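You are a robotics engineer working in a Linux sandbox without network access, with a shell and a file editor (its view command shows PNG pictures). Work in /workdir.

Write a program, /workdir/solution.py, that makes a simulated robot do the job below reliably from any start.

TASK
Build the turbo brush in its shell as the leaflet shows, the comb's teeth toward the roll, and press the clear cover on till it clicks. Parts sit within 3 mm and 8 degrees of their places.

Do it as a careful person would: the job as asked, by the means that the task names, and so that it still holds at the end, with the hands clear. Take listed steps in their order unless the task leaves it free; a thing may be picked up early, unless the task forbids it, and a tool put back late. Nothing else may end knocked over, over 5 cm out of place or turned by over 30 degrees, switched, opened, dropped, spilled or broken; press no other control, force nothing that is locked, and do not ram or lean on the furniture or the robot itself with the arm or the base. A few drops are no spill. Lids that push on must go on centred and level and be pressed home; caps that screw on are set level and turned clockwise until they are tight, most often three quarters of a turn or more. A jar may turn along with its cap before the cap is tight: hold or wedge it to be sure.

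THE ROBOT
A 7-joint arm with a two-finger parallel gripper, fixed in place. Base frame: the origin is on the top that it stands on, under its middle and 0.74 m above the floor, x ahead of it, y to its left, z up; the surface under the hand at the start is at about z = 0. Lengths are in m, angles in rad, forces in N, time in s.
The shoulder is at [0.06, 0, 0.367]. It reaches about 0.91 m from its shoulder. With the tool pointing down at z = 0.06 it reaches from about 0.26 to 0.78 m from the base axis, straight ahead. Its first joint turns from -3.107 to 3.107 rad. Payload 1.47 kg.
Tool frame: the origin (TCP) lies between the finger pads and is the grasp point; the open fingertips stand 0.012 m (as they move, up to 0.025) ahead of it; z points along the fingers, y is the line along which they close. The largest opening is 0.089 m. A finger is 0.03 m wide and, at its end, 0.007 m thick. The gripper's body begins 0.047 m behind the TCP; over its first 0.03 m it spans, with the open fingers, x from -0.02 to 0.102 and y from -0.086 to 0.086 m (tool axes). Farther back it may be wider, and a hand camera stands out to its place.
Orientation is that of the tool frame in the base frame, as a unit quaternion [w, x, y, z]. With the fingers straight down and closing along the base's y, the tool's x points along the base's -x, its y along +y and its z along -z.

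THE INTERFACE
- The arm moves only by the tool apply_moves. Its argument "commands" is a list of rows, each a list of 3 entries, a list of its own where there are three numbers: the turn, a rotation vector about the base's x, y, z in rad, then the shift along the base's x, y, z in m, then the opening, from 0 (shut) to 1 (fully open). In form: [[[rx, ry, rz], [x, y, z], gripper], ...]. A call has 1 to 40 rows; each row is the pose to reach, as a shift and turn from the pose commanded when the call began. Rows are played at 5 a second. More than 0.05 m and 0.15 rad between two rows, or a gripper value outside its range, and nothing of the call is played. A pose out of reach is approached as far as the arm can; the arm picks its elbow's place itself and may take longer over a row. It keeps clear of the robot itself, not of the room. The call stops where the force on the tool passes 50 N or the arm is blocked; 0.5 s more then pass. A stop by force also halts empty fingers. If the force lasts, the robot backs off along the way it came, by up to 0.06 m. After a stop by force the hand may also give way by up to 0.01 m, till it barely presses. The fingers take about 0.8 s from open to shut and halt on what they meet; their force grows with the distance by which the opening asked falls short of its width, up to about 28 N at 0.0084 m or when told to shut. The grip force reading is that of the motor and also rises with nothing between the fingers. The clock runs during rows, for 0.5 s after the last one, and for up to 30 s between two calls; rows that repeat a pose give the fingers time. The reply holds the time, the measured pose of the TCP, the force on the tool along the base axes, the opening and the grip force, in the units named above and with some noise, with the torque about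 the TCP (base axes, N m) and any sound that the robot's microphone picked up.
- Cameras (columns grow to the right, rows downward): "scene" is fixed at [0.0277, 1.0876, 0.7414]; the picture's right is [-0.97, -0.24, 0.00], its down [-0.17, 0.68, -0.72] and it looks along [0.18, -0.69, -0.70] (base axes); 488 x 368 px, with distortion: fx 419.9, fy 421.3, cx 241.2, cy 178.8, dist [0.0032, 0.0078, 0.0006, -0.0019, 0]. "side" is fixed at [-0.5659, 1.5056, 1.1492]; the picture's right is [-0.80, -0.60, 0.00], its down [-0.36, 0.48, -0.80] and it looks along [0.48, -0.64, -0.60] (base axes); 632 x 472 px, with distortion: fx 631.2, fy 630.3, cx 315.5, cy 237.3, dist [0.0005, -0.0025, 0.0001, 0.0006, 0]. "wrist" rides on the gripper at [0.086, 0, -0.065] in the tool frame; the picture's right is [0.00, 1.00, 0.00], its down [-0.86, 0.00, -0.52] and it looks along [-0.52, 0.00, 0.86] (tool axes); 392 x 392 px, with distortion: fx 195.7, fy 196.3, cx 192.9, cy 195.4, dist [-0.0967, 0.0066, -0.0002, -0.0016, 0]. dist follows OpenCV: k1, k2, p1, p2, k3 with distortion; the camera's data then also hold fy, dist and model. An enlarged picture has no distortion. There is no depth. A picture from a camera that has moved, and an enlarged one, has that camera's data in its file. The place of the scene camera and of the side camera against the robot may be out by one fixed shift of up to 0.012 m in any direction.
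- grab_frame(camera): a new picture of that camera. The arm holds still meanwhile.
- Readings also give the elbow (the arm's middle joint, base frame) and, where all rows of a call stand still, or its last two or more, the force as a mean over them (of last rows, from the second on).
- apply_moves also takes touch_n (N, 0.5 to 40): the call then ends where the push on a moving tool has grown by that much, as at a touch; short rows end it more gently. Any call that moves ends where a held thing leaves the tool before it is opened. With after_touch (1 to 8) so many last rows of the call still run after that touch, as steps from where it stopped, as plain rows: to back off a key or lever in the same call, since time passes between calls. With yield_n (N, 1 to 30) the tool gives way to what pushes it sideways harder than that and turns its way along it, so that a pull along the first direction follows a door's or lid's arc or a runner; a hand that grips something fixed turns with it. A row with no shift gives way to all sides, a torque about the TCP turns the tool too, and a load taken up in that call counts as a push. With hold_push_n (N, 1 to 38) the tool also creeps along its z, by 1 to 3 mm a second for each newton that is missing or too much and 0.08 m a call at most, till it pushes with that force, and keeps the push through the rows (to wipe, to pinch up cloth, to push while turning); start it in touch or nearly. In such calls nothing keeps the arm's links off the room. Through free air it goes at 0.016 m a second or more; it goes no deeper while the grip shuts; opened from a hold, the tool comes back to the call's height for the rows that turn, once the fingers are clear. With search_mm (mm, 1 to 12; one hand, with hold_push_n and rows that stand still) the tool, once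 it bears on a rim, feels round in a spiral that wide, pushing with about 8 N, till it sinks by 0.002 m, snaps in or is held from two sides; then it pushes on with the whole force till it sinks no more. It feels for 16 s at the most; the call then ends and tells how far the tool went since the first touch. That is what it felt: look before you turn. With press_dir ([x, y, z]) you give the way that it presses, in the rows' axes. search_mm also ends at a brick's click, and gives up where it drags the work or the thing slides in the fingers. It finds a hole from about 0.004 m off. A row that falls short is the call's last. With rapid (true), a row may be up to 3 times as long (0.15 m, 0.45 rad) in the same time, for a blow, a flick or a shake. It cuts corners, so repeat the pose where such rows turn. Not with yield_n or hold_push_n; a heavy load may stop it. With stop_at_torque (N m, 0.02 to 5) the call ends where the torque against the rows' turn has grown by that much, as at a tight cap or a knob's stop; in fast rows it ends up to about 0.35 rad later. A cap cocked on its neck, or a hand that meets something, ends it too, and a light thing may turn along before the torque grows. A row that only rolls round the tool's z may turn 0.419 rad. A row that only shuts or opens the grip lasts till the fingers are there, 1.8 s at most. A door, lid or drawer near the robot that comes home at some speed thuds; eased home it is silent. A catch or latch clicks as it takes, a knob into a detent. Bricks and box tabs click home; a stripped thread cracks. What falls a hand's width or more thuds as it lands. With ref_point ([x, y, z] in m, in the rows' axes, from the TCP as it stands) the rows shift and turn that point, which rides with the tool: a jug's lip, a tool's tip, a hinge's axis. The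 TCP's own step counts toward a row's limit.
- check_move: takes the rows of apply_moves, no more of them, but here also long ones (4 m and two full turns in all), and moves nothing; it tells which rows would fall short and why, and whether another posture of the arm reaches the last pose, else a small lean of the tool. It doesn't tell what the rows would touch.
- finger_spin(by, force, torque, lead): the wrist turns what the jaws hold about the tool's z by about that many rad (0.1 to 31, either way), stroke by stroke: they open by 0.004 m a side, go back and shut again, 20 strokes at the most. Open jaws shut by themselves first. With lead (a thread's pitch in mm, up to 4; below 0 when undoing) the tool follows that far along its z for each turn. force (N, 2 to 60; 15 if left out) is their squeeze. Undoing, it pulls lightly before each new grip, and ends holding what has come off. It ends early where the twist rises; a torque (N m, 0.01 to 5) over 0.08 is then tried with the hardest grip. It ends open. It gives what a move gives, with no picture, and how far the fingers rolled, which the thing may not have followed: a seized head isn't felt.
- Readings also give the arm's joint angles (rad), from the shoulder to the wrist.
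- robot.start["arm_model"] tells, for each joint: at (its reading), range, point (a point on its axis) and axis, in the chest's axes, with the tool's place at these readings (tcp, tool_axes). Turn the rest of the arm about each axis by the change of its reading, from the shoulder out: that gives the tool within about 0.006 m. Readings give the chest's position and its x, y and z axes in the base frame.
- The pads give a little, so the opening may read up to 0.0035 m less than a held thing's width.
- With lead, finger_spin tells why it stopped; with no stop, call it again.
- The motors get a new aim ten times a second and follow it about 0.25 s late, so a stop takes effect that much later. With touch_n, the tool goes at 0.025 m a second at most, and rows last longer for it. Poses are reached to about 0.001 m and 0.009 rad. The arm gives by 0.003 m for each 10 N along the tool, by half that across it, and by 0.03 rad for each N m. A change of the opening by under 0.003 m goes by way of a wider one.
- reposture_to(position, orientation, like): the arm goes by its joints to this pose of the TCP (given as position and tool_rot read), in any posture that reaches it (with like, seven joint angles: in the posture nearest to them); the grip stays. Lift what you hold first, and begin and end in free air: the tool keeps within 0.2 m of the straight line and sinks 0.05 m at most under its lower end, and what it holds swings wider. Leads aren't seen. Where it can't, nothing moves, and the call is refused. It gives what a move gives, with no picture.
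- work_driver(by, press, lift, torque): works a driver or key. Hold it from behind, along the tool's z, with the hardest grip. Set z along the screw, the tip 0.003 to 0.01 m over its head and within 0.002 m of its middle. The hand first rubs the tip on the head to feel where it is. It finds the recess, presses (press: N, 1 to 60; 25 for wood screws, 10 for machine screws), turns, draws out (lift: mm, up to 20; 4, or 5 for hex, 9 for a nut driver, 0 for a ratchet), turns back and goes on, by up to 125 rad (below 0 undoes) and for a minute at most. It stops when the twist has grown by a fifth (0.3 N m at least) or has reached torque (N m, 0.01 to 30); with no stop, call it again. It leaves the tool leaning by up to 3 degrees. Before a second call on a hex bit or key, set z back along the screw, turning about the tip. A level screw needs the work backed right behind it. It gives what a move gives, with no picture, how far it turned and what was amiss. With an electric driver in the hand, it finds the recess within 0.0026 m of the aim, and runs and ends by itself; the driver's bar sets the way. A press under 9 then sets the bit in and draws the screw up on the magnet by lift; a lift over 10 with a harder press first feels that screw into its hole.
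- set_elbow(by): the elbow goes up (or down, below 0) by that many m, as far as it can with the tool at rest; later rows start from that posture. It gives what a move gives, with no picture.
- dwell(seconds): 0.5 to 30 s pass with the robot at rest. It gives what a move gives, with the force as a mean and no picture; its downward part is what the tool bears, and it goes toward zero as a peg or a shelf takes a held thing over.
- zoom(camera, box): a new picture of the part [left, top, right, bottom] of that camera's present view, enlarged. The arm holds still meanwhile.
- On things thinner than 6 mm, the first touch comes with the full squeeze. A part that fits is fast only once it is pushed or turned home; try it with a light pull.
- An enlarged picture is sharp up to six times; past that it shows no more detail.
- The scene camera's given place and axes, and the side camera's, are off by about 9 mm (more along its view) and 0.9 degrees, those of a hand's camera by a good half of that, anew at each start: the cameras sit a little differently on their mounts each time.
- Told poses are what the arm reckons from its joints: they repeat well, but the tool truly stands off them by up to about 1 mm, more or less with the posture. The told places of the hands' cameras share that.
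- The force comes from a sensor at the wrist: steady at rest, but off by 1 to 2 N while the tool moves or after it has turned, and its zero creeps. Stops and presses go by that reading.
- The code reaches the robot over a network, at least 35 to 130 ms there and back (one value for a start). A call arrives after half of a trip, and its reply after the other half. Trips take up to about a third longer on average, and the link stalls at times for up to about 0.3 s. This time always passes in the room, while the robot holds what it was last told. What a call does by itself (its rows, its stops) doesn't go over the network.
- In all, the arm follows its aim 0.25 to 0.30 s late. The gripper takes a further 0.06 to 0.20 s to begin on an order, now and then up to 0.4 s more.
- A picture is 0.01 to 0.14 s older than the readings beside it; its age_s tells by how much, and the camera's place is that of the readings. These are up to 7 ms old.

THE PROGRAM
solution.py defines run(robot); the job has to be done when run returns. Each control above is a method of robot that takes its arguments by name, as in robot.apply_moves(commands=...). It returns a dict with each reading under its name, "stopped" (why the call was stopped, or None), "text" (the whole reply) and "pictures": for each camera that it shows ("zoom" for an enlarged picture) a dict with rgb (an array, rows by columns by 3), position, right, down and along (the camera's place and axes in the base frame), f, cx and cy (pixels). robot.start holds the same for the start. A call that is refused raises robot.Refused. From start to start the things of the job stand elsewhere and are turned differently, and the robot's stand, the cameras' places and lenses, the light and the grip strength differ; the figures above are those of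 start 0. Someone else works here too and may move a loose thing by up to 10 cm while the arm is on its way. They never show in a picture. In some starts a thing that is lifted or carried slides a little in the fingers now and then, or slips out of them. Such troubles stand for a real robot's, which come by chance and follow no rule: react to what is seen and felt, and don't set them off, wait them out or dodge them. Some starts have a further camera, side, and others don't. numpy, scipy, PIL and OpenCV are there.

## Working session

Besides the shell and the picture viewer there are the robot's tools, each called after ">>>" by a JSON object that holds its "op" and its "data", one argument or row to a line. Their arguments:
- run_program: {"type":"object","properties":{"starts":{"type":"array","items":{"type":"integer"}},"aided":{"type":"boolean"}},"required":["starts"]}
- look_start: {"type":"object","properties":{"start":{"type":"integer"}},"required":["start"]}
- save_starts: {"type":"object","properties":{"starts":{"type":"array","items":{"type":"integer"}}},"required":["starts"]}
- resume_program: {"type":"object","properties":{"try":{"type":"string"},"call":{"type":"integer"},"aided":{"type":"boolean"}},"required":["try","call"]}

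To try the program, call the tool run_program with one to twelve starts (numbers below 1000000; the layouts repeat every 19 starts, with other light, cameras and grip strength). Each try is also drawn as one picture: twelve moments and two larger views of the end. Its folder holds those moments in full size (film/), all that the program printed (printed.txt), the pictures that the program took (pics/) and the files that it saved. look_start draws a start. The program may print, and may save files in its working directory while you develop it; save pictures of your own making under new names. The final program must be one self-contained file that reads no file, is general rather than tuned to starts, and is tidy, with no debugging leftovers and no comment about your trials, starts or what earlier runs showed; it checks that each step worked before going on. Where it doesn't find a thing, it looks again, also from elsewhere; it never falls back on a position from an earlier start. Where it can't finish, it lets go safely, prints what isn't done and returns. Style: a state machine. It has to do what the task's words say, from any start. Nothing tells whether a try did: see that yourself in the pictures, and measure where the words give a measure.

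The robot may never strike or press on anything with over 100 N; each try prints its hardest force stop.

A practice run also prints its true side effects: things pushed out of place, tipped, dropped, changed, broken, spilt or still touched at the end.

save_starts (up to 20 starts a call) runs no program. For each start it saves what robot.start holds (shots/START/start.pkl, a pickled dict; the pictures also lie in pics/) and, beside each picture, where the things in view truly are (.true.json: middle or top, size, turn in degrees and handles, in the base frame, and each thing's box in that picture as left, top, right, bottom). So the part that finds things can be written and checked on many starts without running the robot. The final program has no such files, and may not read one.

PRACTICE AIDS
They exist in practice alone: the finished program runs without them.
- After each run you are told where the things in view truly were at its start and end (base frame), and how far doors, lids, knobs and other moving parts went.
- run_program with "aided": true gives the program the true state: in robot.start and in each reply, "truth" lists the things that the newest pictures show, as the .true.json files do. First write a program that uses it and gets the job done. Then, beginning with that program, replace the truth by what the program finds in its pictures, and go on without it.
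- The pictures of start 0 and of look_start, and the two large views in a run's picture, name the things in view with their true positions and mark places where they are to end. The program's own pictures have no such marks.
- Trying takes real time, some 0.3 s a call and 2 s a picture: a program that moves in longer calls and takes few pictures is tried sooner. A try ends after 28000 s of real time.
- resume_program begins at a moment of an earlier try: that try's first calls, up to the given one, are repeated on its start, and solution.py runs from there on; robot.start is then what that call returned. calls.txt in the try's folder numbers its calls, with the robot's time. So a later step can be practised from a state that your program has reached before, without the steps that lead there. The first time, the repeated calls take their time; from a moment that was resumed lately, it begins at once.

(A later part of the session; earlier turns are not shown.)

```bash
cd /workdir/dev; cat src/40_arm.py src/60_scene.py
```

```text
# ---------------------------------------------------------------------------------------------
# The arm
# ---------------------------------------------------------------------------------------------

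FULL_GAP = 89.0
POINTING_DOWN = turn('y', 180)


class Setback(Exception):
    """A step did not go as planned."""


class NoWay(Setback):
    """The arm cannot get to a pose."""


class Arm:
    """Kinematics, moves and pictures."""

    def __init__(self, robot):
        self.robot = robot
        model, chest = robot.start['arm_model'], np.array(robot.start['chest position'])
        self.rest, self.axes = np.array(model['at']), unit(np.array(model['axis']))
        self.low, self.high = np.array(model['range']).T
        self.pivots = 1000 * (np.array(model['point']) + chest)
        self.rest_tool = shift(*1000 * (np.array(model['tcp']) + chest))
        self.rest_tool[:3, :3] = Rotation.from_matrix(np.array(model['tool_axes']).T).as_matrix()
        self.reading = robot.dwell(seconds=1.0)
        self.lens = robot.grab_frame(camera='wrist')['pictures']['wrist']
        self.mount = inverse(self.tool) @ told_camera(self.lens)
        self.optics = Optics()
        self.aim, self.opening, self.heard, self.barred = self.tool, FULL_GAP, '', []

    @property
    def tool(self):
        w, x, y, z = self.reading['tool_rot']
        pose = shift(*1000 * np.array(self.reading['position']))
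        pose[:3, :3] = Rotation.from_quat([x, y, z, w]).as_matrix()
        return pose

    @property
    def joints(self):
        return np.array(self.reading['joint angles'])

    @property
    def gap(self):
        return 1000 * self.reading['finger_gap']

    def forward(self, joints):
        """The tool's pose, and a point and the direction of each joint's axis."""
        turns = Rotation.from_rotvec(self.axes * (joints - self.rest)[:, None]).as_matrix()
        links = np.tile(np.eye(4), (7, 1, 1))
        links[:, :3, :3], links[:, :3, 3] = turns, self.pivots - np.einsum('nij,nj->ni', turns, self.pivots)
        links = np.array(list(itertools.accumulate(links, np.matmul)))
        pivots = np.einsum('nij,nj->ni', links[:, :3, :3], self.pivots) + links[:, :3, 3]
        return links[-1] @ self.rest_tool, pivots, np.einsum('nij,nj->ni', links[:, :3, :3], self.axes)

    def forearm(self, joints):
        """Points along the middle of the forearm."""
        return np.linspace(*self.forward(joints)[1][[3, 5]], 6)

    def slack(self, joints):
        """How far the joints are from their limits and from a straight wrist, in rad."""
        return min((joints - self.low).min(), (self.high - joints).min(), abs(joints[5]) + 0.15)

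    def solve(self, pose, seed=None, has_room=lambda forearm: True):
        """Joint angles that reach the pose, near the seed or else with room for the forearm; or None."""
        wrist = carry(pose, (0, 0, -270)) - self.pivots[1]
        if np.linalg.norm(wrist) > 721 or any(np.abs((pose - other) * (60, 60, 60, 1)).max() < 8 for other in self.barred):
            return None
        if seed is not None:
            return self._converge(pose, seed, seed[2])
        bearing = np.arctan2(wrist[1], wrist[0])
        side, found = np.copysign(1, (turn('z', -np.degrees(bearing)) @ pose)[1, 2]), []
        for shoulder, roll, pitch in (0.3, 0, 0.9), (0.3, 1.3, 0.9), (1.0, -1.3, -1.0), (0.3, 2.6, 0.9):
            guess = np.array([bearing, shoulder, 0, 2.0, side * roll, pitch, 0])
            spin = self.forward(guess)[0][:3, :3].T @ pose[:3, :3]
            guess[6] = np.arctan2(spin[1, 0] - spin[0, 1], spin[0, 0] + spin[1, 1])
            joints = self._converge(pose, guess, 0.0, wrap=True)
            if joints is not None and abs(joints[2]) < 0.5 and joints[1] < 1.7 and has_room(self.forearm(joints)):
                found.append(joints)
                if abs(joints[6]) < 2.8 or abs(joints[4]) < 0.8:
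                    break
        return max(found, key=self.slack, default=None)

    def _converge(self, pose, joints, swivel, wrap=False):
        joints, last = joints.copy(), np.inf
        for count in range(40):
            tool, pivots, axes = self.forward(joints)
            miss = np.r_[pose[:3, 3] - tool[:3, 3], 300 * Rotation.from_matrix(pose[:3, :3] @ tool[:3, :3].T).as_rotvec()]
            size = np.linalg.norm(miss)
            if size < 0.5:
                return joints
            if count > 6 and size > 0.97 * last:
                return None
            last = size
            rates = np.vstack([np.cross(axes, tool[:3, 3] - pivots).T, 300 * axes.T, [0, 0, 6, 0, 0, 0, 0]])
            step = np.linalg.solve(rates.T @ rates + (2 + size) * np.eye(7), rates.T @ np.r_[miss, 6 * (swivel - joints[2])])
            joints += step * min(1, 0.5 / np.abs(step).max())
            if wrap and count < 6:
                joints[6] = (joints[6] + np.pi) % (2 * np.pi) - np.pi
            joints = np.clip(joints, self.low + 0.04, self.high - 0.04)
        return None

    def _note(self, reading):
        self.reading = reading
        self.heard += ' '.join(line for line in reading['text'].splitlines() if line.startswith('heard'))

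    def swing(self, pose, joints=None):
        """A long move by the joints, through free air; tells whether the robot took it on."""
        x, y, z, w = Rotation.from_matrix(pose[:3, :3]).as_quat().tolist()
        posture = {} if joints is None else {'like': joints.tolist()}
        try:
            self._note(self.robot.reposture_to(position=(pose[:3, 3] / 1000).tolist(), orientation=[w, x, y, z], **posture))
        except self.robot.Refused:
            return False
        self.aim = pose
        if self.reading['stopped'] or np.linalg.norm(self.tool[:3, 3] - pose[:3, 3]) > 5:
            self.aim = self.tool
            raise Setback(f'the arm was stopped on its way ({self.reading["stopped"]})')
        return True

    def _row(self, pose, opening):
        spin = Rotation.from_matrix(pose[:3, :3] @ self.aim[:3, :3].T).as_rotvec()
        return [spin.tolist(), ((pose[:3, 3] - self.aim[:3, 3]) / 1000).tolist(), opening / FULL_GAP]

    def reaches(self, pose):
        """Asks the robot whether it can take the pose, and bars it from all plans if not."""
        refused = 'no clear posture' in self.robot.check_move(commands=[self._row(pose, self.opening)])['text']
        self.barred += [pose] * refused
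        return not refused

    def _rows(self, poses, pace):
        """Rows that lead along straight lines through the poses, at pace mm a row."""
        rows, last = [], self.aim
        for pose in poses:
            step = untwist(inverse(last) @ pose)
            count = int(np.ceil(max(np.linalg.norm(step[:3]) / pace, np.linalg.norm(step[3:]) / min(0.12, pace / 60), 1e-3)))
            rows += [self._row(last @ twist(part * step), self.opening) for part in np.arange(1, count + 1) / count]
            last = pose
        return rows

    def move(self, *poses, pace=20.0, **guards):
        """Moves along straight lines; tells whether something stopped the move."""
        rows = self._rows(poses, pace)
        while len(rows) > 39:
            pace *= 1.3
            rows = self._rows(poses, pace)
        self._note(self.robot.apply_moves(commands=rows + rows[-1:], **guards))
        stopped = bool(self.reading['stopped'])
        self.aim = poses[-1].copy()
        if stopped or guards.get('hold_push_n') or np.linalg.norm(self.tool[:3, 3] - self.aim[:3, 3]) > 4:
            self.aim[:3, 3] = self.tool[:3, 3]
        if np.linalg.norm(untwist(inverse(self.aim) @ self.tool)[3:]) > 0.02:
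            self.aim = self.tool
        return stopped

    def glide(self, pose, pace=10.0, force=5.0, short=3.0):
        """A straight move that should meet nothing, and may end only so many mm short."""
        self.move(pose, pace=pace, touch_n=force)
        if np.linalg.norm(self.tool[:3, 3] - pose[:3, 3]) > short:
            raise Setback(f'the hand fell short ({self.reading["stopped"] or "out of reach"})')

    def push(self, force, **search):
        """Presses straight down with that force."""
        self.move(*[self.aim] * 10, hold_push_n=force, press_dir=[0, 0, -1], **search)

    def set_gap(self, opening):
        self.opening = float(np.clip(opening, 0, FULL_GAP))
        self._note(self.robot.apply_moves(commands=[[[0, 0, 0], [0, 0, 0], self.opening / FULL_GAP]] * 2))

    def wait(self):
        self._note(self.robot.dwell(seconds=0.5))

    def pixels(self, points):
        """Where the hand camera's plain picture shows the points."""
        local = carry(inverse(self.tool @ self.mount @ self.optics.error), points)
        flat = np.clip(local[:, :2] / np.maximum(local[:, 2:], 1), -1.3, 1.3)
        square = (flat ** 2).sum(1, keepdims=True)
        flat = flat * (1 + self.lens['dist'][0] * square + self.lens['dist'][1] * square ** 2)
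        return flat * [self.lens['f'], self.lens['fy']] + [self.lens['cx'], self.lens['cy']]

    def _zoom(self, middle, side):
        size = self.lens['rgb'].shape[0]
        side = int(np.clip(side, size / 6, size))
        left, top = (int(corner) for corner in np.clip(np.array(middle) - side / 2, 0, size - side))
        return self.robot.zoom(camera='wrist', box=[left, top, left + side, top + side])['pictures']['zoom']

    def _view(self, picture):
        hand = Body(hand_model(round(self.gap)), np.eye(4), held=True)
        return View(picture, self.optics, told_camera(picture) @ inverse(self.mount), hand)

    def picture_of(self, points, margin=1.1):
        """An enlarged picture of the hand camera that just holds the points."""
        self.wait()
        pixels = np.clip(self.pixels(points), 0, self.lens['rgb'].shape[0])
        return self._view(self._zoom((pixels.min(0) + pixels.max(0)) / 2, margin * np.ptp(pixels, axis=0).max()))

    def panorama(self):
        """All that the hand camera sees beyond the fingers, in more detail than one picture holds."""
        self.wait()
        size = self.lens['rgb'].shape[0]
        return self._view(stitch([self._zoom((u * size, v * size), 0.358 * size) for v in (0.179, 0.472) for u in (0.179, 0.5, 0.821)]))


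# ---------------------------------------------------------------------------------------------
# The table: what stands on it, where to look from, and how to get there
# ---------------------------------------------------------------------------------------------

TRAVEL_HEIGHT = 70.0
SIGHT = 20.0  # the hand camera sees past the fingers at this angle to them
CONVINCING = 0.45
TABLE_GRID = box(range(-450, 451, 10), range(-270, 221, 10), [0])


class Scene:
    def __init__(self, arm):
        self.arm, self.parts = arm, make_parts()
        self.large = [Body(STAND, np.eye(4))]
        self.shell, self.boards, self.panoramas, self.clutter = None, [], [], None

    def small(self, but=None):
        """The bodies that lie on the table."""
        bodies = [self.shell, *self.boards] + [part.body for part in self.parts if part is not but]
        return [body for body in bodies if body and not body.held]

    def others(self, but=None):
        return self.small(but) + self.large[:1]

    def site(self, part, pose, landmark=None):
        return Site(self.arm, part, pose, self.small(part), self.large, landmark)

    def seat(self, part):
        return self.shell.pose @ part.seat

    def goal(self, part):
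        """The pose in which the part is let go."""
        return shift(z=part.release) @ self.seat(part)

    def is_on_shell(self, body):
        return bool(np.all(np.abs(carry(inverse(self.shell.pose), body.middle)[:2]) < 95))

    def outline_of_hand(self):
        """Points of the hand and of what it holds, in the tool frame."""
        loads = [part.body.corners for part in self.parts if part.body and part.body.held]
        return np.vstack([hand_points(np.eye(4), self.arm.gap), *loads])

    def travel(self, pose, joints):
        """Takes the tool to the pose. If the robot won't swing that way, the tool goes between two
        places with more room, at last in a posture of the robot's own choice."""
        arm = self.arm
        if self._swing(pose, joints):
            return
        arm.glide(self._doorway(arm.aim, arm.joints)[0], short=90)
        door, there = self._doorway(pose, joints)
        open_line = is_clear(np.linspace(arm.tool[:3, 3], door[:3, 3], 20), self.large, 90)
        if not (self._swing(door, there) or open_line and arm.swing(door)):
            arm.barred.append(pose)
            raise NoWay('there is no free way for the arm')
        arm.glide(pose)

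    def _doorway(self, pose, joints):
        """A pose and joint angles with more room, a straight stretch higher up and nearer to the middle of the reach."""
        radial = (pose[:3, 3] - self.arm.pivots[1]) * (1, 1, 0)
        outward = unit(radial) * np.clip(480 - np.linalg.norm(radial), -90, 90)
        upward = (0, 0, np.clip(250 - pose[2, 3], 0, 90))
        for step in outward + upward, upward, outward:
            door = shift(*step) @ pose
            there = self.arm.solve(door, joints)
            if there is not None and self._is_free(self._steps(joints, there)):
                return door, there
        return pose, joints

    def _swing(self, pose, joints):
        """Swings the arm to the pose, well over the table and wide of the large things; tells whether it got there."""
        for share in (0, 0.06, 0.13, 0.25, 0.5, 1):
            ends = [self.arm.joints, joints]
            tucked = [angles + share * ([angles[0], -0.2, 0, 2.0, angles[4], 1.0 * np.sign(angles[5]), angles[6]] - angles)
                      for angles in ends]
            stages = [ends[0], *tucked[:2 * bool(share)], ends[1]]
            if self._is_free(np.vstack([self._steps(*leg) for leg in zip(stages, stages[1:])])):
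                stops = [stop for leg in zip(stages, stages[1:]) for stop in self._stops(*leg)][:-1]
                if all(self.arm.swing(self.arm.forward(stop)[0], stop) for stop in stops) and self.arm.swing(pose, joints):
                    return True
                if share > 0.1:
                    break
        return False

    @staticmethod
    def _steps(start, end):
        return np.linspace(start, end, int(np.abs(end - start).max() / 0.06) + 3)

    def _is_free(self, path):
        outline = self.outline_of_hand()
        points = np.array([carry(self.arm.forward(joints)[0], outline) for joints in path])
        forearm = np.array([self.arm.forearm(joints) for joints in path])
        heights = points[..., 2].min(1) - TRAVEL_HEIGHT
        rooms = [body.distance(cloud.reshape(-1, 3)).reshape(len(path), -1).min(1) - margin
                 for body in self.large for cloud, margin in ((points, 20), (forearm, 60))]
        return all(room.min() > min(0, room[0] - 1, room[-1] - 1) for room in [heights, *rooms])

    def _stops(self, start, end):
        """Cuts a swing into pieces that stay near their straight lines, as the robot demands."""
        track = np.array([self.arm.forward(joints)[0][:3, 3] for joints in self._steps(start, end)])
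        bulge = np.linalg.norm(track - np.linspace(track[0], track[-1], len(track)), axis=1).max()
        if bulge < 140 and track[:, 2].min() > track[[0, -1], 2].min() - 30:
            return [end]
        return self._stops(start, (start + end) / 2) + self._stops((start + end) / 2, end)

    def view_pose(self, target, distance, yaw, slant):
        """The tool's pose from which the camera looks at the target, slant degrees off straight down."""
        pose = turn('z', yaw) @ turn('y', SIGHT - slant) @ POINTING_DOWN
        pose[:3, 3] = target - carry(pose, self.arm.mount[:3, 3] + carry(turn('y', -SIGHT), (0, 0, distance)))
        return pose

    def look_at(self, target, distance, used, slant=25, yaws=range(0, 360, 30)):
        """Takes the camera to where it sees the target, if it can from another side than those used, and notes that side."""
        options = []
        for yaw, steeper, farther in itertools.product(yaws, (0, 17), (0, 70)):
            pose = self.view_pose(target, distance + farther, yaw, slant + steeper)
            eye, hand = carry(pose, self.arm.mount[:3, 3]), hand_points(pose, self.arm.gap)
            sameness = sum(max(0, 100 - abs((yaw - other + 180) % 360 - 180)) for other in used)
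            in_sight = is_clear(np.linspace(eye, target, 30), [body for body in self.large if body.model is not ROOM], 0)
            if in_sight and hand[:, 2].min() > CARRY_HEIGHT and is_clear(hand, self.large, 25):
                options.append((sameness / 15 + steeper / 10 + farther / 40, yaw, pose))
        reachable = []
        for cost, yaw, pose in sorted(options, key=lambda option: option[0]):
            joints = self.arm.solve(pose, has_room=lambda forearm: is_clear(forearm, self.large, 60)) if len(reachable) < 8 else None
            if joints is not None:
                effort = 0.4 * np.abs(joints - self.arm.joints).max() + 5 * max(0, 0.3 - self.arm.slack(joints))
                reachable.append((cost + effort, yaw, pose, joints))
        for _, yaw, pose, joints in sorted(reachable, key=lambda option: option[0]):
            with contextlib.suppress(NoWay):
                self.travel(pose, joints)
                used.append(yaw)
                return True
        return False

    def pictures_of(self, points, distances, used):
        """Pictures of the points, from a new side at each of the distances."""
        middle = (points.min(0) + points.max(0)) / 2
        return [self.arm.picture_of(points) for distance in distances if self.look_at(middle, distance, used)]

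    def register(self, views):
        """Corrects the places of the pictures by what they show of the shell."""
        for view in views:
            back = inverse(drift_of(self.shell, view, self.others()))
            view.told, view.tool = back @ view.told, back @ view.tool

    def find_large_things(self):
        """The leaflet leans behind the shell, before the wall."""
        guesses = [Body(LEAFLET, self.shell.pose @ shift(x, y)) for x in range(-80, 81, 4) for y in range(304, 337, 4)]
        leaflet = max(guesses, key=lambda guess: edge_support(guess, self.panoramas))
        refine([leaflet], self.panoramas, [], 8, ON_LEVEL)
        self.large[1:] = [leaflet, Body(ROOM, self.shell.pose)]

    def find_small_things(self):
        """Searches the panoramas for the parts that aren't in place yet, and for the boards that they come on."""
        loose = [part for part in self.parts if not part.seated]
        self.boards = []
        for part in loose:
            part.body = None
        for part in sorted(loose, key=lambda part: ['green', 'orange', 'red', 'purple', 'grey', 'brass'].index(part.model.main_colour)):
            hiding = self.large[:2] + [other.body for other in self.parts if other.body]
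            body, score = search(part.model, part.rests, self.panoramas, self.shell.middle, 520, hiding + [self.shell], hiding)
            part.body = body if score > 0.25 else None
        first, second = self.parts[:2]
        if first in loose and second in loose and second.body and (not first.body or self.is_on_shell(second.body)):
            first.body, second.body = second.body, first.body
        for model in COMB_BOARD, AXLE_BOARD:
            known = self.large[:2] + self.small()
            body, score = search(model, [np.eye(4)], self.panoramas, self.shell.middle, 520, known, known, level=True)
            self.boards += [body] * (score > 0.35)
        self.find_clutter()

    def find_clutter(self):
        """Notes the points of the table that aren't seen to be bare, although none of the parts lies there."""
        spots = carry(self.shell.pose, TABLE_GRID)
        bare, seen = np.zeros(len(spots)), np.full(len(spots), 0.2)
        for view in self.panoramas:
            visible = view.sees(spots, self.large[:1])
            bare += visible * sample(view.colours['table'], view.project(spots[None])[0])[0] / 255
            seen += visible
        clear_of_parts = np.min([part.body.distance(spots + (0, 0, 5)) for part in self.parts if part.body], axis=0, initial=99) > 20
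        self.clutter = np.vstack([spots[(bare / seen < 0.35) & clear_of_parts], self.shell.middle])

    def bare_spots(self, part):
        """Three poses on the table, well inside its edges, where there is room for the part and the arm reaches it well."""
        spots = carry(self.shell.pose, TABLE_GRID)
        room = np.min([KDTree(self.clutter).query(spots)[0]] + [body.distance(spots + (0, 0, 5)) for body in self.small(part)], axis=0)
        elbow_room = np.min([body.distance(spots + (0, 0, 80)) for body in self.large], axis=0)
        room = np.minimum(room, elbow_room - 60) - 0.8 * part.model.radius
        inside = np.all(np.abs(TABLE_GRID[:, :2]) < (390, 215), axis=1)
        awkward = np.abs(np.linalg.norm(spots[:, :2] - self.arm.pivots[1, :2], axis=1) - 530)
        merit = np.minimum(room, 70) / 20 - 10 * (room < 10) + np.minimum(elbow_room, 250) / 200 + 5 * inside - (awkward / 130) ** 2
        for _ in range(3):
            best = spots[np.argmax(merit)]
            merit -= 4 * (np.linalg.norm(spots - best, axis=1) < 110)
            yield shift(*best) @ turn('z', np.degrees(np.arctan2(*(best - self.arm.pivots[1])[1::-1])))

    def table_sites(self, part, rests):
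        """For each bare spot, a list of sites with the part in one of these poses, turned this way and that; but not as it lies now."""
        def is_new(pose):
            distance, angle = part.model.apart(pose, part.body.pose)
            return part.body.held or distance > 40 or angle > 25

        spots = ([spot @ turn('z', yaw) @ rest for rest in rests for yaw in (45, 135, 225, 315)] for spot in self.bare_spots(part))
        return [[self.site(part, pose) for pose in poses if is_new(pose)] for poses in spots]

    def stops(self, part):
        """Lists of sites where the part can wait for another grip. The comb waits flat with its
        edges free: on the holders of its board, or on the forks of the turbine."""
        if part.model is not COMB:
            return self.table_sites(part, part.stable)
        props = [(board, shift(z=23.5)) for board in self.boards if board.model is COMB_BOARD] + [(self.shell, shift(-11.4, 11, 43.5))]
        return [[self.site(part, prop.pose @ top @ turn('x', face) @ shift(z=-15), prop) for prop, top in props for face in (90, -90)]]

    def dumps(self, part, *poses):
        """Sites in the open for a part that stays about as it is in one of the poses."""
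        return sum(self.table_sites(part, [*poses, *part.stable]), [])
```

```bash
cd /workdir/dev; cat src/50_plan.py; cat dbg.py
```

```text
# ---------------------------------------------------------------------------------------------
# The parts, and the ways to grip and move them
# ---------------------------------------------------------------------------------------------

CARRY_HEIGHT = 85.0
STEEPEST_LEAN = 64.0

Stance = collections.namedtuple('Stance', 'cost place tool opening empty loaded')
Stance.__doc__ = "How the hand stands at a part: both poses, the opening, and the ways in with an empty and a loaded hand."
Way = collections.namedtuple('Way', 'hover joints near')
Way.__doc__ = "The tool's pose and the joint angles at carrying height, and the pose from which the last stretch begins."
Move = collections.namedtuple('Move', 'cost grip pick site')


class Grip:
    """The tool's pose in a part's frame, the part's width there, and how poor a hold that is.

    For a shallow grip the fingers feel some mm further for the ground. One that is set on askew
    becomes another grip as the fingers shut. A rough one only serves to lift the part out of a
    tight place: it is not known how the part will sit in it."""

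    def __init__(self, pose, width, cost=0.0, feel=0.0, becomes=None, rough=False):
        self.pose, self.width, self.cost, self.feel, self.shut, self.rough = pose, width, cost, feel, becomes or self, rough

    def fits(self, gap):
        return (1.5 if self.rough else 0.88 * self.shut.width - 1.5) < gap < self.width + 1.5


def grips(frame, width, depths, leans=range(-50, 51, 10), cost=0.0, asides=(0, 6, -6, 11, -11, 13.5, -13.5), feel=0.0):
    """Grips that come down the frame's z and close along its y. The fingertips go one of the depths past its origin, best the first."""
    return [Grip(frame @ turn('y', 180 + lean) @ turn('z', flip) @ shift(aside, 0, depth - finger_reach(width)), width,
                 cost + (aside / 13) ** 2 + 1.5 * abs(1 - depth / depths[0]), feel)
            for lean, flip, aside, depth in itertools.product(leans, (0, 180), asides, depths)]


def askew(grip, angle, depth):
    """The grip turned about the edge of a plate that reaches depth between the fingers."""
    edge = shift(z=finger_reach(grip.width) - depth)
    width = grip.width / np.cos(np.radians(angle)) + depth * np.tan(np.radians(abs(angle)))
    tool = grip.pose @ edge @ turn('x', angle) @ shift(0, np.sign(angle) * (width - grip.width) / 2) @ inverse(edge)
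    return Grip(tool, width, grip.cost + 1 + (angle / 20) ** 2, becomes=grip)


def comb_grips():
    """By a long edge, straight or askew; or, if it lies flat, across its height."""
    found = [grip for x in (0, -18, 18, -32, 32) for grip in grips(shift(x, 0, 26.7), 3, (4, 5, 2.5), cost=abs(x) / 25)]
    for x in (0, -18, 18):
        straight = grips(shift(x, 0, 26.7), 3, (4, 2.5), range(-20, 21, 10), abs(x) / 25, [0])
        found += [askew(grip, side * angle, 6) for grip in straight for side in (1, -1) for angle in (10, 20, 28, 36)]
    for x, face, tilt in itertools.product((0, -15, 15, -28, 28), (90, -90), (0, 15, -15)):
        frame = shift(x, 0, 15) @ turn('x', face + tilt) @ shift(z=1.5 - 15 * np.sin(np.radians(abs(tilt))))
        for leans, asides in ([0], [0]), ((15, -15, 30, -30), (13.5, -13.5)):
            found += grips(frame, 30.2, (4, 2.3, 1.2), leans, 2 + abs(x) / 25 + abs(tilt) / 30, asides, feel=2.0)
    return found


def rough_grips(body):
    """Grips from any side on which the pads meet the body about squarely."""
    found, cloud = [], carry(body.pose, thinned(body.model.cloud, 600))
    leans = [np.eye(4)] + [turn('z', side) @ turn('y', lean) @ turn('z', -side) for lean in (20, 40) for side in range(0, 360, 45)]
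    for lean, yaw in itertools.product(leans, range(0, 360, 15)):
        axes = lean @ turn('z', yaw) @ POINTING_DOWN
        points = cloud @ axes[:3, :3]
        for aside, depth in itertools.product((0, -0.5, 0.5, -0.9, 0.9), (2.2, 4, 7, 12, 19, 27)):
            x = points[:, 0].mean() + aside * (np.ptp(points[:, 0]) / 2 + 5)
            slab = points[np.abs(points[:, 0] - x) < 15.5]
            tip = slab[:, 2].min(initial=np.inf) + depth
            between, well_in = slab[slab[:, 2] < tip], slab[slab[:, 2] < tip - 1.2]
            if len(well_in) < 8 or not np.ptp(between[:, 1]) - 0.7 < np.ptp(well_in[:, 1]) < 70:
                continue
            low, high = between[:, 1].min(), between[:, 1].max()
            across = between[between[:, 1] > high - 1].mean(0) - between[between[:, 1] < low + 1].mean(0)
            skew = np.hypot(across[0], across[2]) / max(across[1], 1)
            if skew < 0.6:
                tool = axes @ shift(x, (low + high) / 2, tip - finger_reach(high - low))
                found.append(Grip(inverse(body.pose) @ tool, high - low, 4 * skew + 2 * aside ** 2 + 12 / depth, 1.5, rough=True))
    return found


def on_table(model, pose):
    """The pose, moved so that the model touches the table with its middle over the origin."""
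    x, y, _ = carry(pose, model.centre)
    return shift(-x, -y, -carry(pose, model.corners)[:, 2].min()) @ pose


def rested(body):
    """The body as it was seen; but one that lies on the table touches it exactly, a block with a whole face."""
    pose, axis = body.pose, np.abs(body.pose[2, :3]).argmax()
    if body.corners[:, 2].min() > 2:
        return body
    if body.model is BLOCK and abs(pose[2, axis]) > 0.996:
        pose = twist(np.r_[0, 0, 0, np.cross(pose[2, axis] * pose[:3, axis], (0, 0, 1))]) @ pose
    return Body(body.model, shift(*body.middle[:2]) @ on_table(body.model, pose))


class Part:
    """A part of the brush and, once it has been seen, its body.

    seat is its pose in the shell's frame; it is let go as much as release above it. rests are the
    ways in which it may lie about; the first few, as many as steady, will do to put it down."""

    def __init__(self, name, model, seat, rests, steady, holds, release=0.0):
        self.name, self.model, self.seat, self.rests, self.release = name, model, seat, rests, release
        self.stable = [on_table(model, rest) for rest in rests[:steady]]
        self.grips = holds
        self.body, self.seated = None, False


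def make_parts():
    """The parts in the leaflet's order."""
    def tilts(*angles):
        return [turn('y', angle) for angle in angles]

    across, around, flat, round_ = turn('z', 90), range(-180, 180, 15), (5, 7, 4, 2.5), (7, 10, 5, 4, 2.5)
    block = [grip for closing, width, cost in ((across, 8, 0.0), (np.eye(4), 16, 0.3)) for height in (21.5, 17, 10, 4)
             for grip in grips(shift(z=height) @ closing, width, flat, around, cost)]
    block_rests = tilts(0, 90) + [turn('x', 90), turn('x', 180)]
    return [
        Part('first bearing block', BLOCK, shift(-67.3, -46, 13), block_rests, 3, block),
        Part('second bearing block', BLOCK, shift(67.3, -46, 13), block_rests, 3, block),
        Part('comb', COMB, shift(0, -69, 13), [np.eye(4), turn('x', 90), turn('x', -75)], 0, comb_grips()),
        Part('brush roll', ROLL, shift(0, -46, 28), tilts(0), 1,
             [grip for x in (0, -25, 30) for grip in grips(shift(x), 32, round_, cost=abs(x) / 25)], release=7.5),
        Part('gear', GEAR, shift(-56.25, -16, 35.7), tilts(0, 30, 56, 90), 1,
             grips(shift(z=14) @ across, 8, flat, [0]) + grips(np.eye(4), 37.6, round_, cost=1.0)),
        Part('turbine', TURBINE, shift(-16.35, 11, 35.7), tilts(0, -17, 60, -60), 1, grips(shift(16.3), 42.9, round_)),
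        Part('hose neck', NECK, shift(0, 72.6, 35.5) @ across, tilts(2.8, 90, -90), 1,
             grips(np.eye(4), 35, round_) + grips(shift(z=13) @ across, 66, flat, [0], cost=1.5)),
        Part('cover', COVER, shift(0, -14, 21), tilts(0), 1,
             grips(shift(0, -4, 52) @ across, 13.6, flat) + grips(shift(0, -3.4, 52), 41, flat, cost=1.0))]


def is_clear(points, bodies, margin):
    return all(body.distance(points).min() > margin for body in bodies)


def hand_points(tool, gap):
    hand = hand_model(round(gap))
    return carry(tool, np.vstack([hand.corners, thinned(hand.cloud, 300)]))


def lean_cost(cosines):
    """What it costs to lean the tool so far from straight down."""
    leans = np.degrees(np.arccos(np.clip(cosines, -1, 1)))
    return np.where(leans < STEEPEST_LEAN, (leans / 40) ** 2, np.inf)


class Site:
    """A pose of a part among the other things, where the hand may take it or leave it. landmark is the body that it rests in."""

    def __init__(self, arm, part, pose, small, large, landmark=None):
        self.arm, self.part, self.pose, self.large, self.landmark = arm, part, pose, large, landmark
        middle = carry(pose, part.model.centre)
        self.beside = [body for body in small if body.distance(middle[None])[0] < part.model.radius + 30]
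        cloud = np.vstack([carry(body.pose, body.model.cloud) for body in small])
        away = np.linalg.norm(cloud - middle, axis=1) - part.model.radius
        self.cloud = np.vstack([cloud[away < 30], cloud[(away >= 30) & (away < 200)][::7]])
        self.sparse, self.own = thinned(cloud, 2000), thinned(part.model.cloud, 1000)
        self.places = pose @ part.model.alike
        self.downs = -self.places[:, 2, :3]
        self.stances, self.out_of_reach = {}, set()

    def least_costs(self, holds):
        return lean_cost((np.array([grip.pose[:3, 2] for grip in holds]) @ self.downs.T).max(1))

    def clearance(self, tool, gap):
        """How near the hand comes to the table and the small things, up to 5 mm."""
        hand = hand_model(round(gap))
        corners = carry(tool, hand.corners)
        least = min([5.0, corners[:, 2].min()] + [body.distance(corners[hand.corners[:, 2] > 0]).min() for body in self.beside])
        if least < -3:
            return least
        near = carry(inverse(tool), self.cloud[self.cloud @ tool[:3, 2] < tool[:3, 3] @ tool[:3, 2] + finger_reach(gap) + 5])
        back = np.maximum(-near[:, 2], 0)
        near = near[(np.abs(near[:, 1]) < gap / 2 + 20 + back) & (np.abs(near[:, 0]) < np.where(back < 40, 21, 110))]
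        return hand.distance(near).min(initial=least)

    def stance(self, grip, margin=0.4):
        """The best stance for this grip that clears everything by the margin, or None."""
        if (grip, margin) not in self.stances:
            costs, best = lean_cost(self.downs @ grip.pose[:3, 2]), None
            for index in np.argsort(costs):
                bound = best.cost - 0.05 if best else np.inf
                if costs[index] < bound:
                    best = self._try(grip, self.places[index], costs[index], bound, margin) or best
            self.stances[grip, margin] = best
        return self.stances[grip, margin]

    def _try(self, grip, place, cost, bound, margin):
        tool = place @ grip.pose
        posture = (np.round(tool[:3, :3], 2) + 0).tobytes(), (np.round(tool[:3, 3] / 20) + 0).tobytes()
        if posture in self.out_of_reach:
            return None
        shut = self.clearance(tool, grip.width)
        if shut < margin or margin > 0 and not self._spares_part(grip):
            return None
        rooms = {play: min(shut, self.clearance(tool, grip.width + 2 * play)) for play in (5.5, 3.5, 2)}
        play = max(rooms, key=lambda play: min(play, 1.5 * (rooms[play] - margin) + 0.6) + play / 100)
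        opening = grip.width + 2 * play
        room = min(rooms[play], *(self.clearance(shift(z=up) @ tool, grip.width) for up in (6, 14)),
                   self.clearance(tool @ shift(z=-12), opening))
        cost += 0.5 * max(0, 3 - room) + 0.1 * (5.5 - play)
        if room < margin or cost >= bound or not is_clear(hand_points(tool, opening), self.large, 5 + 2 * margin):
            return None
        joints = self.arm.solve(tool, has_room=self._has_room)
        if joints is None:
            self.out_of_reach.add(posture)
            return None
        load = carry(inverse(grip.shut.pose), thinned(self.own, 150))
        empty = self._way(tool @ shift(z=-30), joints, opening, load[:0], margin)
        loaded = empty and self._way(shift(z=25) @ tool, joints, grip.width, load, margin)
        if not loaded:
            return None
        postures = joints, empty.joints, loaded.joints
        cost += 2 * max(0, 0.35 - min(map(self.arm.slack, postures))) + 0.4 * max(0, np.ptp(postures, axis=0).max() - 0.7)
        cost += 0.15 * max(0, 25 - min(self.large[0].distance(hand_points(pose, opening)).min() for pose in (tool, loaded.hover)))
        return Stance(cost, place, tool, opening, empty, loaded) if cost < bound else None

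    def _has_room(self, forearm):
        return forearm[:, 2].min() > 75 and is_clear(forearm, self.large, 45) and cdist(forearm, self.sparse).min() > 80

    def _spares_part(self, grip):
        """Whether the hand gets to this grip without running into the part itself."""
        hand = hand_model(round(grip.width + 2))
        return (hand.distance(carry(inverse(grip.pose), self.own)).min() > 0
                and self.part.model.distance(carry(grip.pose @ shift(z=1.5), hand.corners)).min() > 0)

    def _way(self, near, joints, gap, load, margin):
        """A free way from carrying height to a pose near the part: straight down, or else along the fingers."""
        points = np.vstack([hand_points(np.eye(4), gap), load])
        rise = max(CARRY_HEIGHT - carry(near, points)[:, 2].min(), 15)
        for back in np.array([0, 0, 1.0]), near[:3, 2] / near[2, 2]:
            poses = [shift(*part * rise * back) @ near for part in (0, 0.2, 0.5, 1)]
            if all(is_clear(carry(pose, points), self.large, 5 + 2 * margin) and self.clearance(pose, gap) > margin
                   and (not len(load) or pose is poses[0] or is_clear(carry(pose, load), self.beside, margin)) for pose in poses):
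                there = self.arm.solve(poses[-1], joints)
                if there is not None:
                    return Way(poses[-1], there, near)
        return None


def best_move(start, end, holds, bound=np.inf, shunned=()):
    """A cheap way under bound to take a part from one site to another in one of these grips, or None."""
    best, at_end = None, np.array([grip.cost for grip in holds]) + end.least_costs([grip.shut for grip in holds])
    least = at_end + start.least_costs(holds)
    for index in np.argsort(least):
        grip = holds[index]
        if least[index] >= bound:
            break
        pick = start.stance(grip)
        if pick and pick.cost + at_end[index] < bound and not any(
                np.abs(untwist(inverse(tool) @ pick.tool) / (12, 12, 2, 0.1, 0.1, 0.1)).max() < 1 for tool in shunned):
            place = end.stance(grip.shut)
            if place and grip.cost + pick.cost + place.cost < bound:
                best = Move(grip.cost + pick.cost + place.cost, grip, pick, end)
                bound = 0.94 * best.cost - 0.1
    return best


def route(start, goal, stops, most_stops, bound=np.inf, shunned=()):
    """The first move of a cheap way to the goal, and what the whole way costs. At a stop the grip is changed."""
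    move = best_move(start, goal, start.part.grips, bound, shunned)
    cost = move.cost if move else bound
    for stop in stops if most_stops and not (move and cost < 7) else ():
        first = stop is not start and best_move(start, stop, start.part.grips, 0.85 * cost - 1, shunned)
        if first:
            onward, rest = route(stop, goal, stops, most_stops - 1, 0.85 * cost - 1 - first.cost, shunned)
            if onward:
                move, cost = first, first.cost + 1 + rest
    return move, cost


def move_into_the_open(start, stops, shunned):
    """A move in any grip to the first of the stops that can be reached."""
    holds = start.part.grips + rough_grips(start.part.body)
    return next(filter(None, (best_move(start, stop, holds, shunned=shunned) for stop in stops)), None)


# ------------------------------------------------------------------ dev only
import time as _time, pickle as _pickle, traceback as _tb, builtins as _bi, sys as _sys, os as _os
np.set_printoptions(suppress=True, precision=2, linewidth=220)
_J = [None]; _PANS = [None]; _N = [0]; _T0 = _time.time(); _F = [None]
DROPS = {}
def _rel(pose):
    sh = _J[0].scene.shell
    p = pose if sh is None else inverse(sh.pose) @ pose
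    return untwist(p) * [1, 1, 1, 57.3, 57.3, 57.3]
def _log(*a):
    for f in _F: _bi.print(f'[{_N[0]} t{_J[0].arm.reading["time"]:.0f} r{_time.time()-_T0:.0f}]', *a, file=f, flush=True)
def print(*a):
    _log('!!', *a, _S[:] or ''); _S.clear(); _bi.print(f'[{_N[0]}]', str(a[0])[:90])
class _Robot:
    def __init__(s, r): s._r = r; s.start = r.start; s.Refused = r.Refused; s.truth = None
    def __getattr__(s, name):
        f = getattr(s._r, name)
        def g(**k):
            _N[0] += 1
            try: r = f(**k)
            except s.Refused as e:
                _log('    refused', name, str(e)[:200], _J[0].arm.joints, np.array(k.get('like', 0)), _J[0].arm.tool[:3, 3].round(), 1e3 * np.array(k.get('position', 0))); raise
            if 'truth' in r: s.truth = r['truth']
            if name in ('apply_moves', 'reposture_to') and _J[0] and (VERBOSE or r['stopped'] or 'heard' in r['text']):
                sh = _J[0].scene.shell; P = np.eye(4) if sh is None else inverse(sh.pose)
                _log('   ', name[:5], {a: b for a, b in k.items() if a not in ('commands', 'position', 'orientation', 'like', 'press_dir')}, carry(P, 1e3 * np.array(r['position'])), 'F', P[:3, :3] @ r['force'], 'T', P[:3, :3] @ r['wrist_torque'], round(r['finger_gap'] * 1e3, 1), (r['stopped'] or '')[:70], [l for l in r['text'].splitlines() if l.startswith('heard')] or '')
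            return r
        return g
VERBOSE = False
def _wrap_state(name):
    f = getattr(Job, name)
    def g(self):
        global VERBOSE
        VERBOSE = name in _VERB
        if name in ('look', 'survey', 'plan'): _pickle.dump(_snapshot(self), open(f'job{_N[0]}.pkl', 'wb'))
        p = self.part; t0 = _time.process_time()
        if name == 'set_down' and DROPS.get(p.name) is not None:
            off = DROPS.pop(p.name); _log('practice drop', off); sh = self.scene.shell.pose
            self.arm.move(shift(z=40) @ self.arm.aim, shift(*sh[:3, :3] @ off[:3]) @ shift(z=40) @ self.arm.aim @ turn('x', (*off, 0, 0)[3]) @ turn('y', (*off, 0, 0)[4]))
            self.arm.set_gap(self.arm.gap + 25); self.arm.set_gap(0)
        try: r = f(self)
        except Setback:
            _S.append(f'gap {self.arm.gap:.1f} q {self.arm.joints}'); raise
        extra = ''
        if name == 'calibrate': extra = f'shell {untwist(self.scene.shell.pose)*[1,1,1,57.3,57.3,57.3]} err {untwist(self.arm.optics.error)*[1,1,1,1e3,1e3,1e3]} '
        if name in ('survey', 'calibrate'): extra += ' '.join(f'{q.name[-5:]} {_rel(q.body.pose)[:3].round() if q.body else None}' for q in self.scene.parts if not q.seated) + f' boards {[_rel(b.pose)[:2].round() for b in self.scene.boards]}'
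        if name == 'look' and p.body: extra = f'{_rel(p.body.pose)} off seat {np.round(p.model.apart(p.body.pose, self.scene.seat(p)), 1)}'
        if name == 'review': extra = ' '.join(str(np.round(q.model.apart(q.body.pose, self.scene.seat(q)), 1)) + '-+'[q.seated] for q in self.scene.parts[:-1] if q.body)
        if name == 'pick': extra = f'gap {self.arm.gap:.1f}'
        if name == 'plan' and self.move and r is State.PICK:
            m = self.move; extra = f'cost {m.cost:.1f} w {m.grip.width:.1f}{" rough" * m.grip.rough} seat {self.to_seat} grip {untwist(m.grip.pose)[:3]} lean {np.degrees(np.arccos(-0.99999*m.pick.tool[2,2])):.0f} {np.degrees(np.arccos(-0.99999*m.site.stance(m.grip.shut).tool[2,2])):.0f} to {_rel(m.site.pose)[:3].round()}'
        _log(name.upper(), p.name[-12:] if p else '', extra, _S[:] or '', '->', r.name, f'cpu {_time.process_time()-t0:.0f}'); _S.clear()
        return r
    setattr(Job, name, g)
_VERB = ('set_down', 'press'); _S = []
def _snapshot(j):
    return dict(pans=_PANS[0], mount=j.arm.mount, err=j.arm.optics.error, table=j.arm.optics.table, shell=j.scene.shell.pose, large=[b.pose for b in j.scene.large], boards=[(b.model is COMB_BOARD, b.pose) for b in j.scene.boards], parts=[(p.seated, p.body and p.body.pose) for p in j.scene.parts], shunned=list(j.shunned))
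for _s in State:
    if _s is not State.DONE: _wrap_state(_s.name.lower())
_K = [0]
def _overlay(tag, view, bodies, others=()):
    k = 2 if view.size[0] < 600 else 1
    im = cv2.resize((255 * (view.image[..., ::-1] / 255) ** 0.7).astype(np.uint8), None, fx=k, fy=k, interpolation=cv2.INTER_CUBIC)
    for n, b in enumerate(bodies):
        for u, v in (view.edges_of(b, [o for o in [*bodies, *others] if o is not b])[1] + 0.5) * k - 0.5:
            cv2.circle(im, (int(u * 16), int(v * 16)), 14, [(0, 0, 255), (0, 255, 0), (255, 0, 255), (0, 255, 255), (255, 255, 0)][n % 5], -1, cv2.LINE_AA, 4)
    _K[0] += 1; cv2.imwrite(f'o{_N[0]:03d}_{_K[0]}_{tag}.jpg', im)
_like = likeness; _depth = [0]
def _top(f, tag):
    def g(*a, **k):
        _depth[0] += 1
        try: r = f(*a, **k)
        finally: _depth[0] -= 1
        if not _depth[0]:
            body, sc, views = (r[0], r[1], a[2]) if tag == 'search' else (r, _like(r, a[2], a[3]), a[2]) if tag == 'locate' else (a[0], r, a[1])
            if tag == 'like' and _sys._getframe(1).f_code.co_name == 'look': return r
            _S.append(f'{tag[:3]} {sc:.2f}')
            if body and views and views[0].size[0] < 600:
                for v in views: _overlay(tag, v, [body])
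        return r
    return g
likeness, search, locate = _top(likeness, 'like'), _top(search, 'search'), _top(locate, 'locate')
_lih = Job.look_in_hand
def _lih2(self):
    before = self.part.body.pose; _last = []
    po = self.arm.picture_of
    self.arm.picture_of = lambda *a: (_last.append(po(*a)), _last[-1])[1]
    try: return _lih(self)
    finally:
        del self.arm.picture_of
        b = self.part.body
        _S.append(f'hand {_es(b, _last, self.scene.others()):.2f} {(untwist(inverse(PADS) @ b.pose @ inverse(before) @ PADS) * [1,1,1,57.3,57.3,57.3]).round(1)}')
        _overlay('hand', _last[0], [b], self.scene.others())
_es = edge_support
def _es2(body, views, others=()):
    r = _es(body, views, others)
    if _sys._getframe(1).f_code.co_name == 'pick': _S.append(f'edge {r:.2f}'); _overlay('pick', views[0], [body], others)
    return r
edge_support = _es2
Job.look_in_hand = _lih2
_dof = drift_of
def drift_of(landmark, view, others):
    r = _dof(landmark, view, others)
    _S.append(f'drift {carry(r, landmark.middle) - landmark.middle} {_es(Body(landmark.model, r @ landmark.pose), [view], [o for o in others if o is not landmark]):.2f}')
    return r
_fst = Scene.find_small_things
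def _fst2(self):
    _fst(self)
    _PANS[0] = f'/workdir/dev/pans/{_os.getpid()}_{int(_time.time()*1000)}.pkl'
    _pickle.dump([(v.told, v.focal, v.middle, v.image.astype(np.uint8), v.tool) for v in self.panoramas], open(_PANS[0], 'wb'))
    for v in self.panoramas: _overlay('survey', v, self.small() + self.large[1:2])
Scene.find_small_things = _fst2
RESUME = None
def run(robot):
    r = _Robot(robot)
    _F[:] = [open('log.txt', 'w')]
    if RESUME:
        import glob
        d = glob.glob(f'/workdir/runs/{RESUME[0]}*')[0]
        r.start = _pickle.load(open(d + '/start.pkl', 'rb'))
    else:
        _pickle.dump({k: robot.start[k] for k in ('arm_model', 'chest position')}, open('start.pkl', 'wb'))
    j = Job(r); _J[0] = j
    if RESUME:
        z = _pickle.load(open(f'{d}/job{RESUME[1]}.pkl', 'rb')); sc = j.scene; _N[0] += RESUME[1]
        _pickle.dump(r.start, open('start.pkl', 'wb'))
        j.arm.optics.error, j.arm.optics.table, j.arm.mount = z['err'], z['table'], z['mount']; j.arm.opening = j.arm.gap
        sc.shell = Body(SHELL_ON_BOARD, z['shell']); sc.large = [Body(m, p) for m, p in zip((STAND, LEAFLET, ROOM), z['large'])]
        sc.boards = [Body(COMB_BOARD if c else AXLE_BOARD, p) for c, p in z['boards']]
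        for q, (st, pose) in zip(sc.parts, z['parts']): q.seated, q.body = st, None if pose is None else Body(q.model, pose)
        for told, focal, middle, rgb, tool in _pickle.load(open(z['pans'], 'rb')):
            v = View(dict(rgb=rgb, f=focal, cx=middle[0], cy=middle[1], position=told[:3, 3] / 1e3, right=told[:3, 0], down=told[:3, 1], along=told[:3, 2]), j.arm.optics, tool, Body(hand_model(89), np.eye(4), True))
            sc.panoramas.append(v)
        _PANS[0] = z['pans']; sc.find_clutter()
        j.find_shell = lambda: State[RESUME[2]] if len(RESUME) > 2 else State.LOOK
    try: j.run()
    except Exception:
        _log(_tb.format_exc()); raise
```

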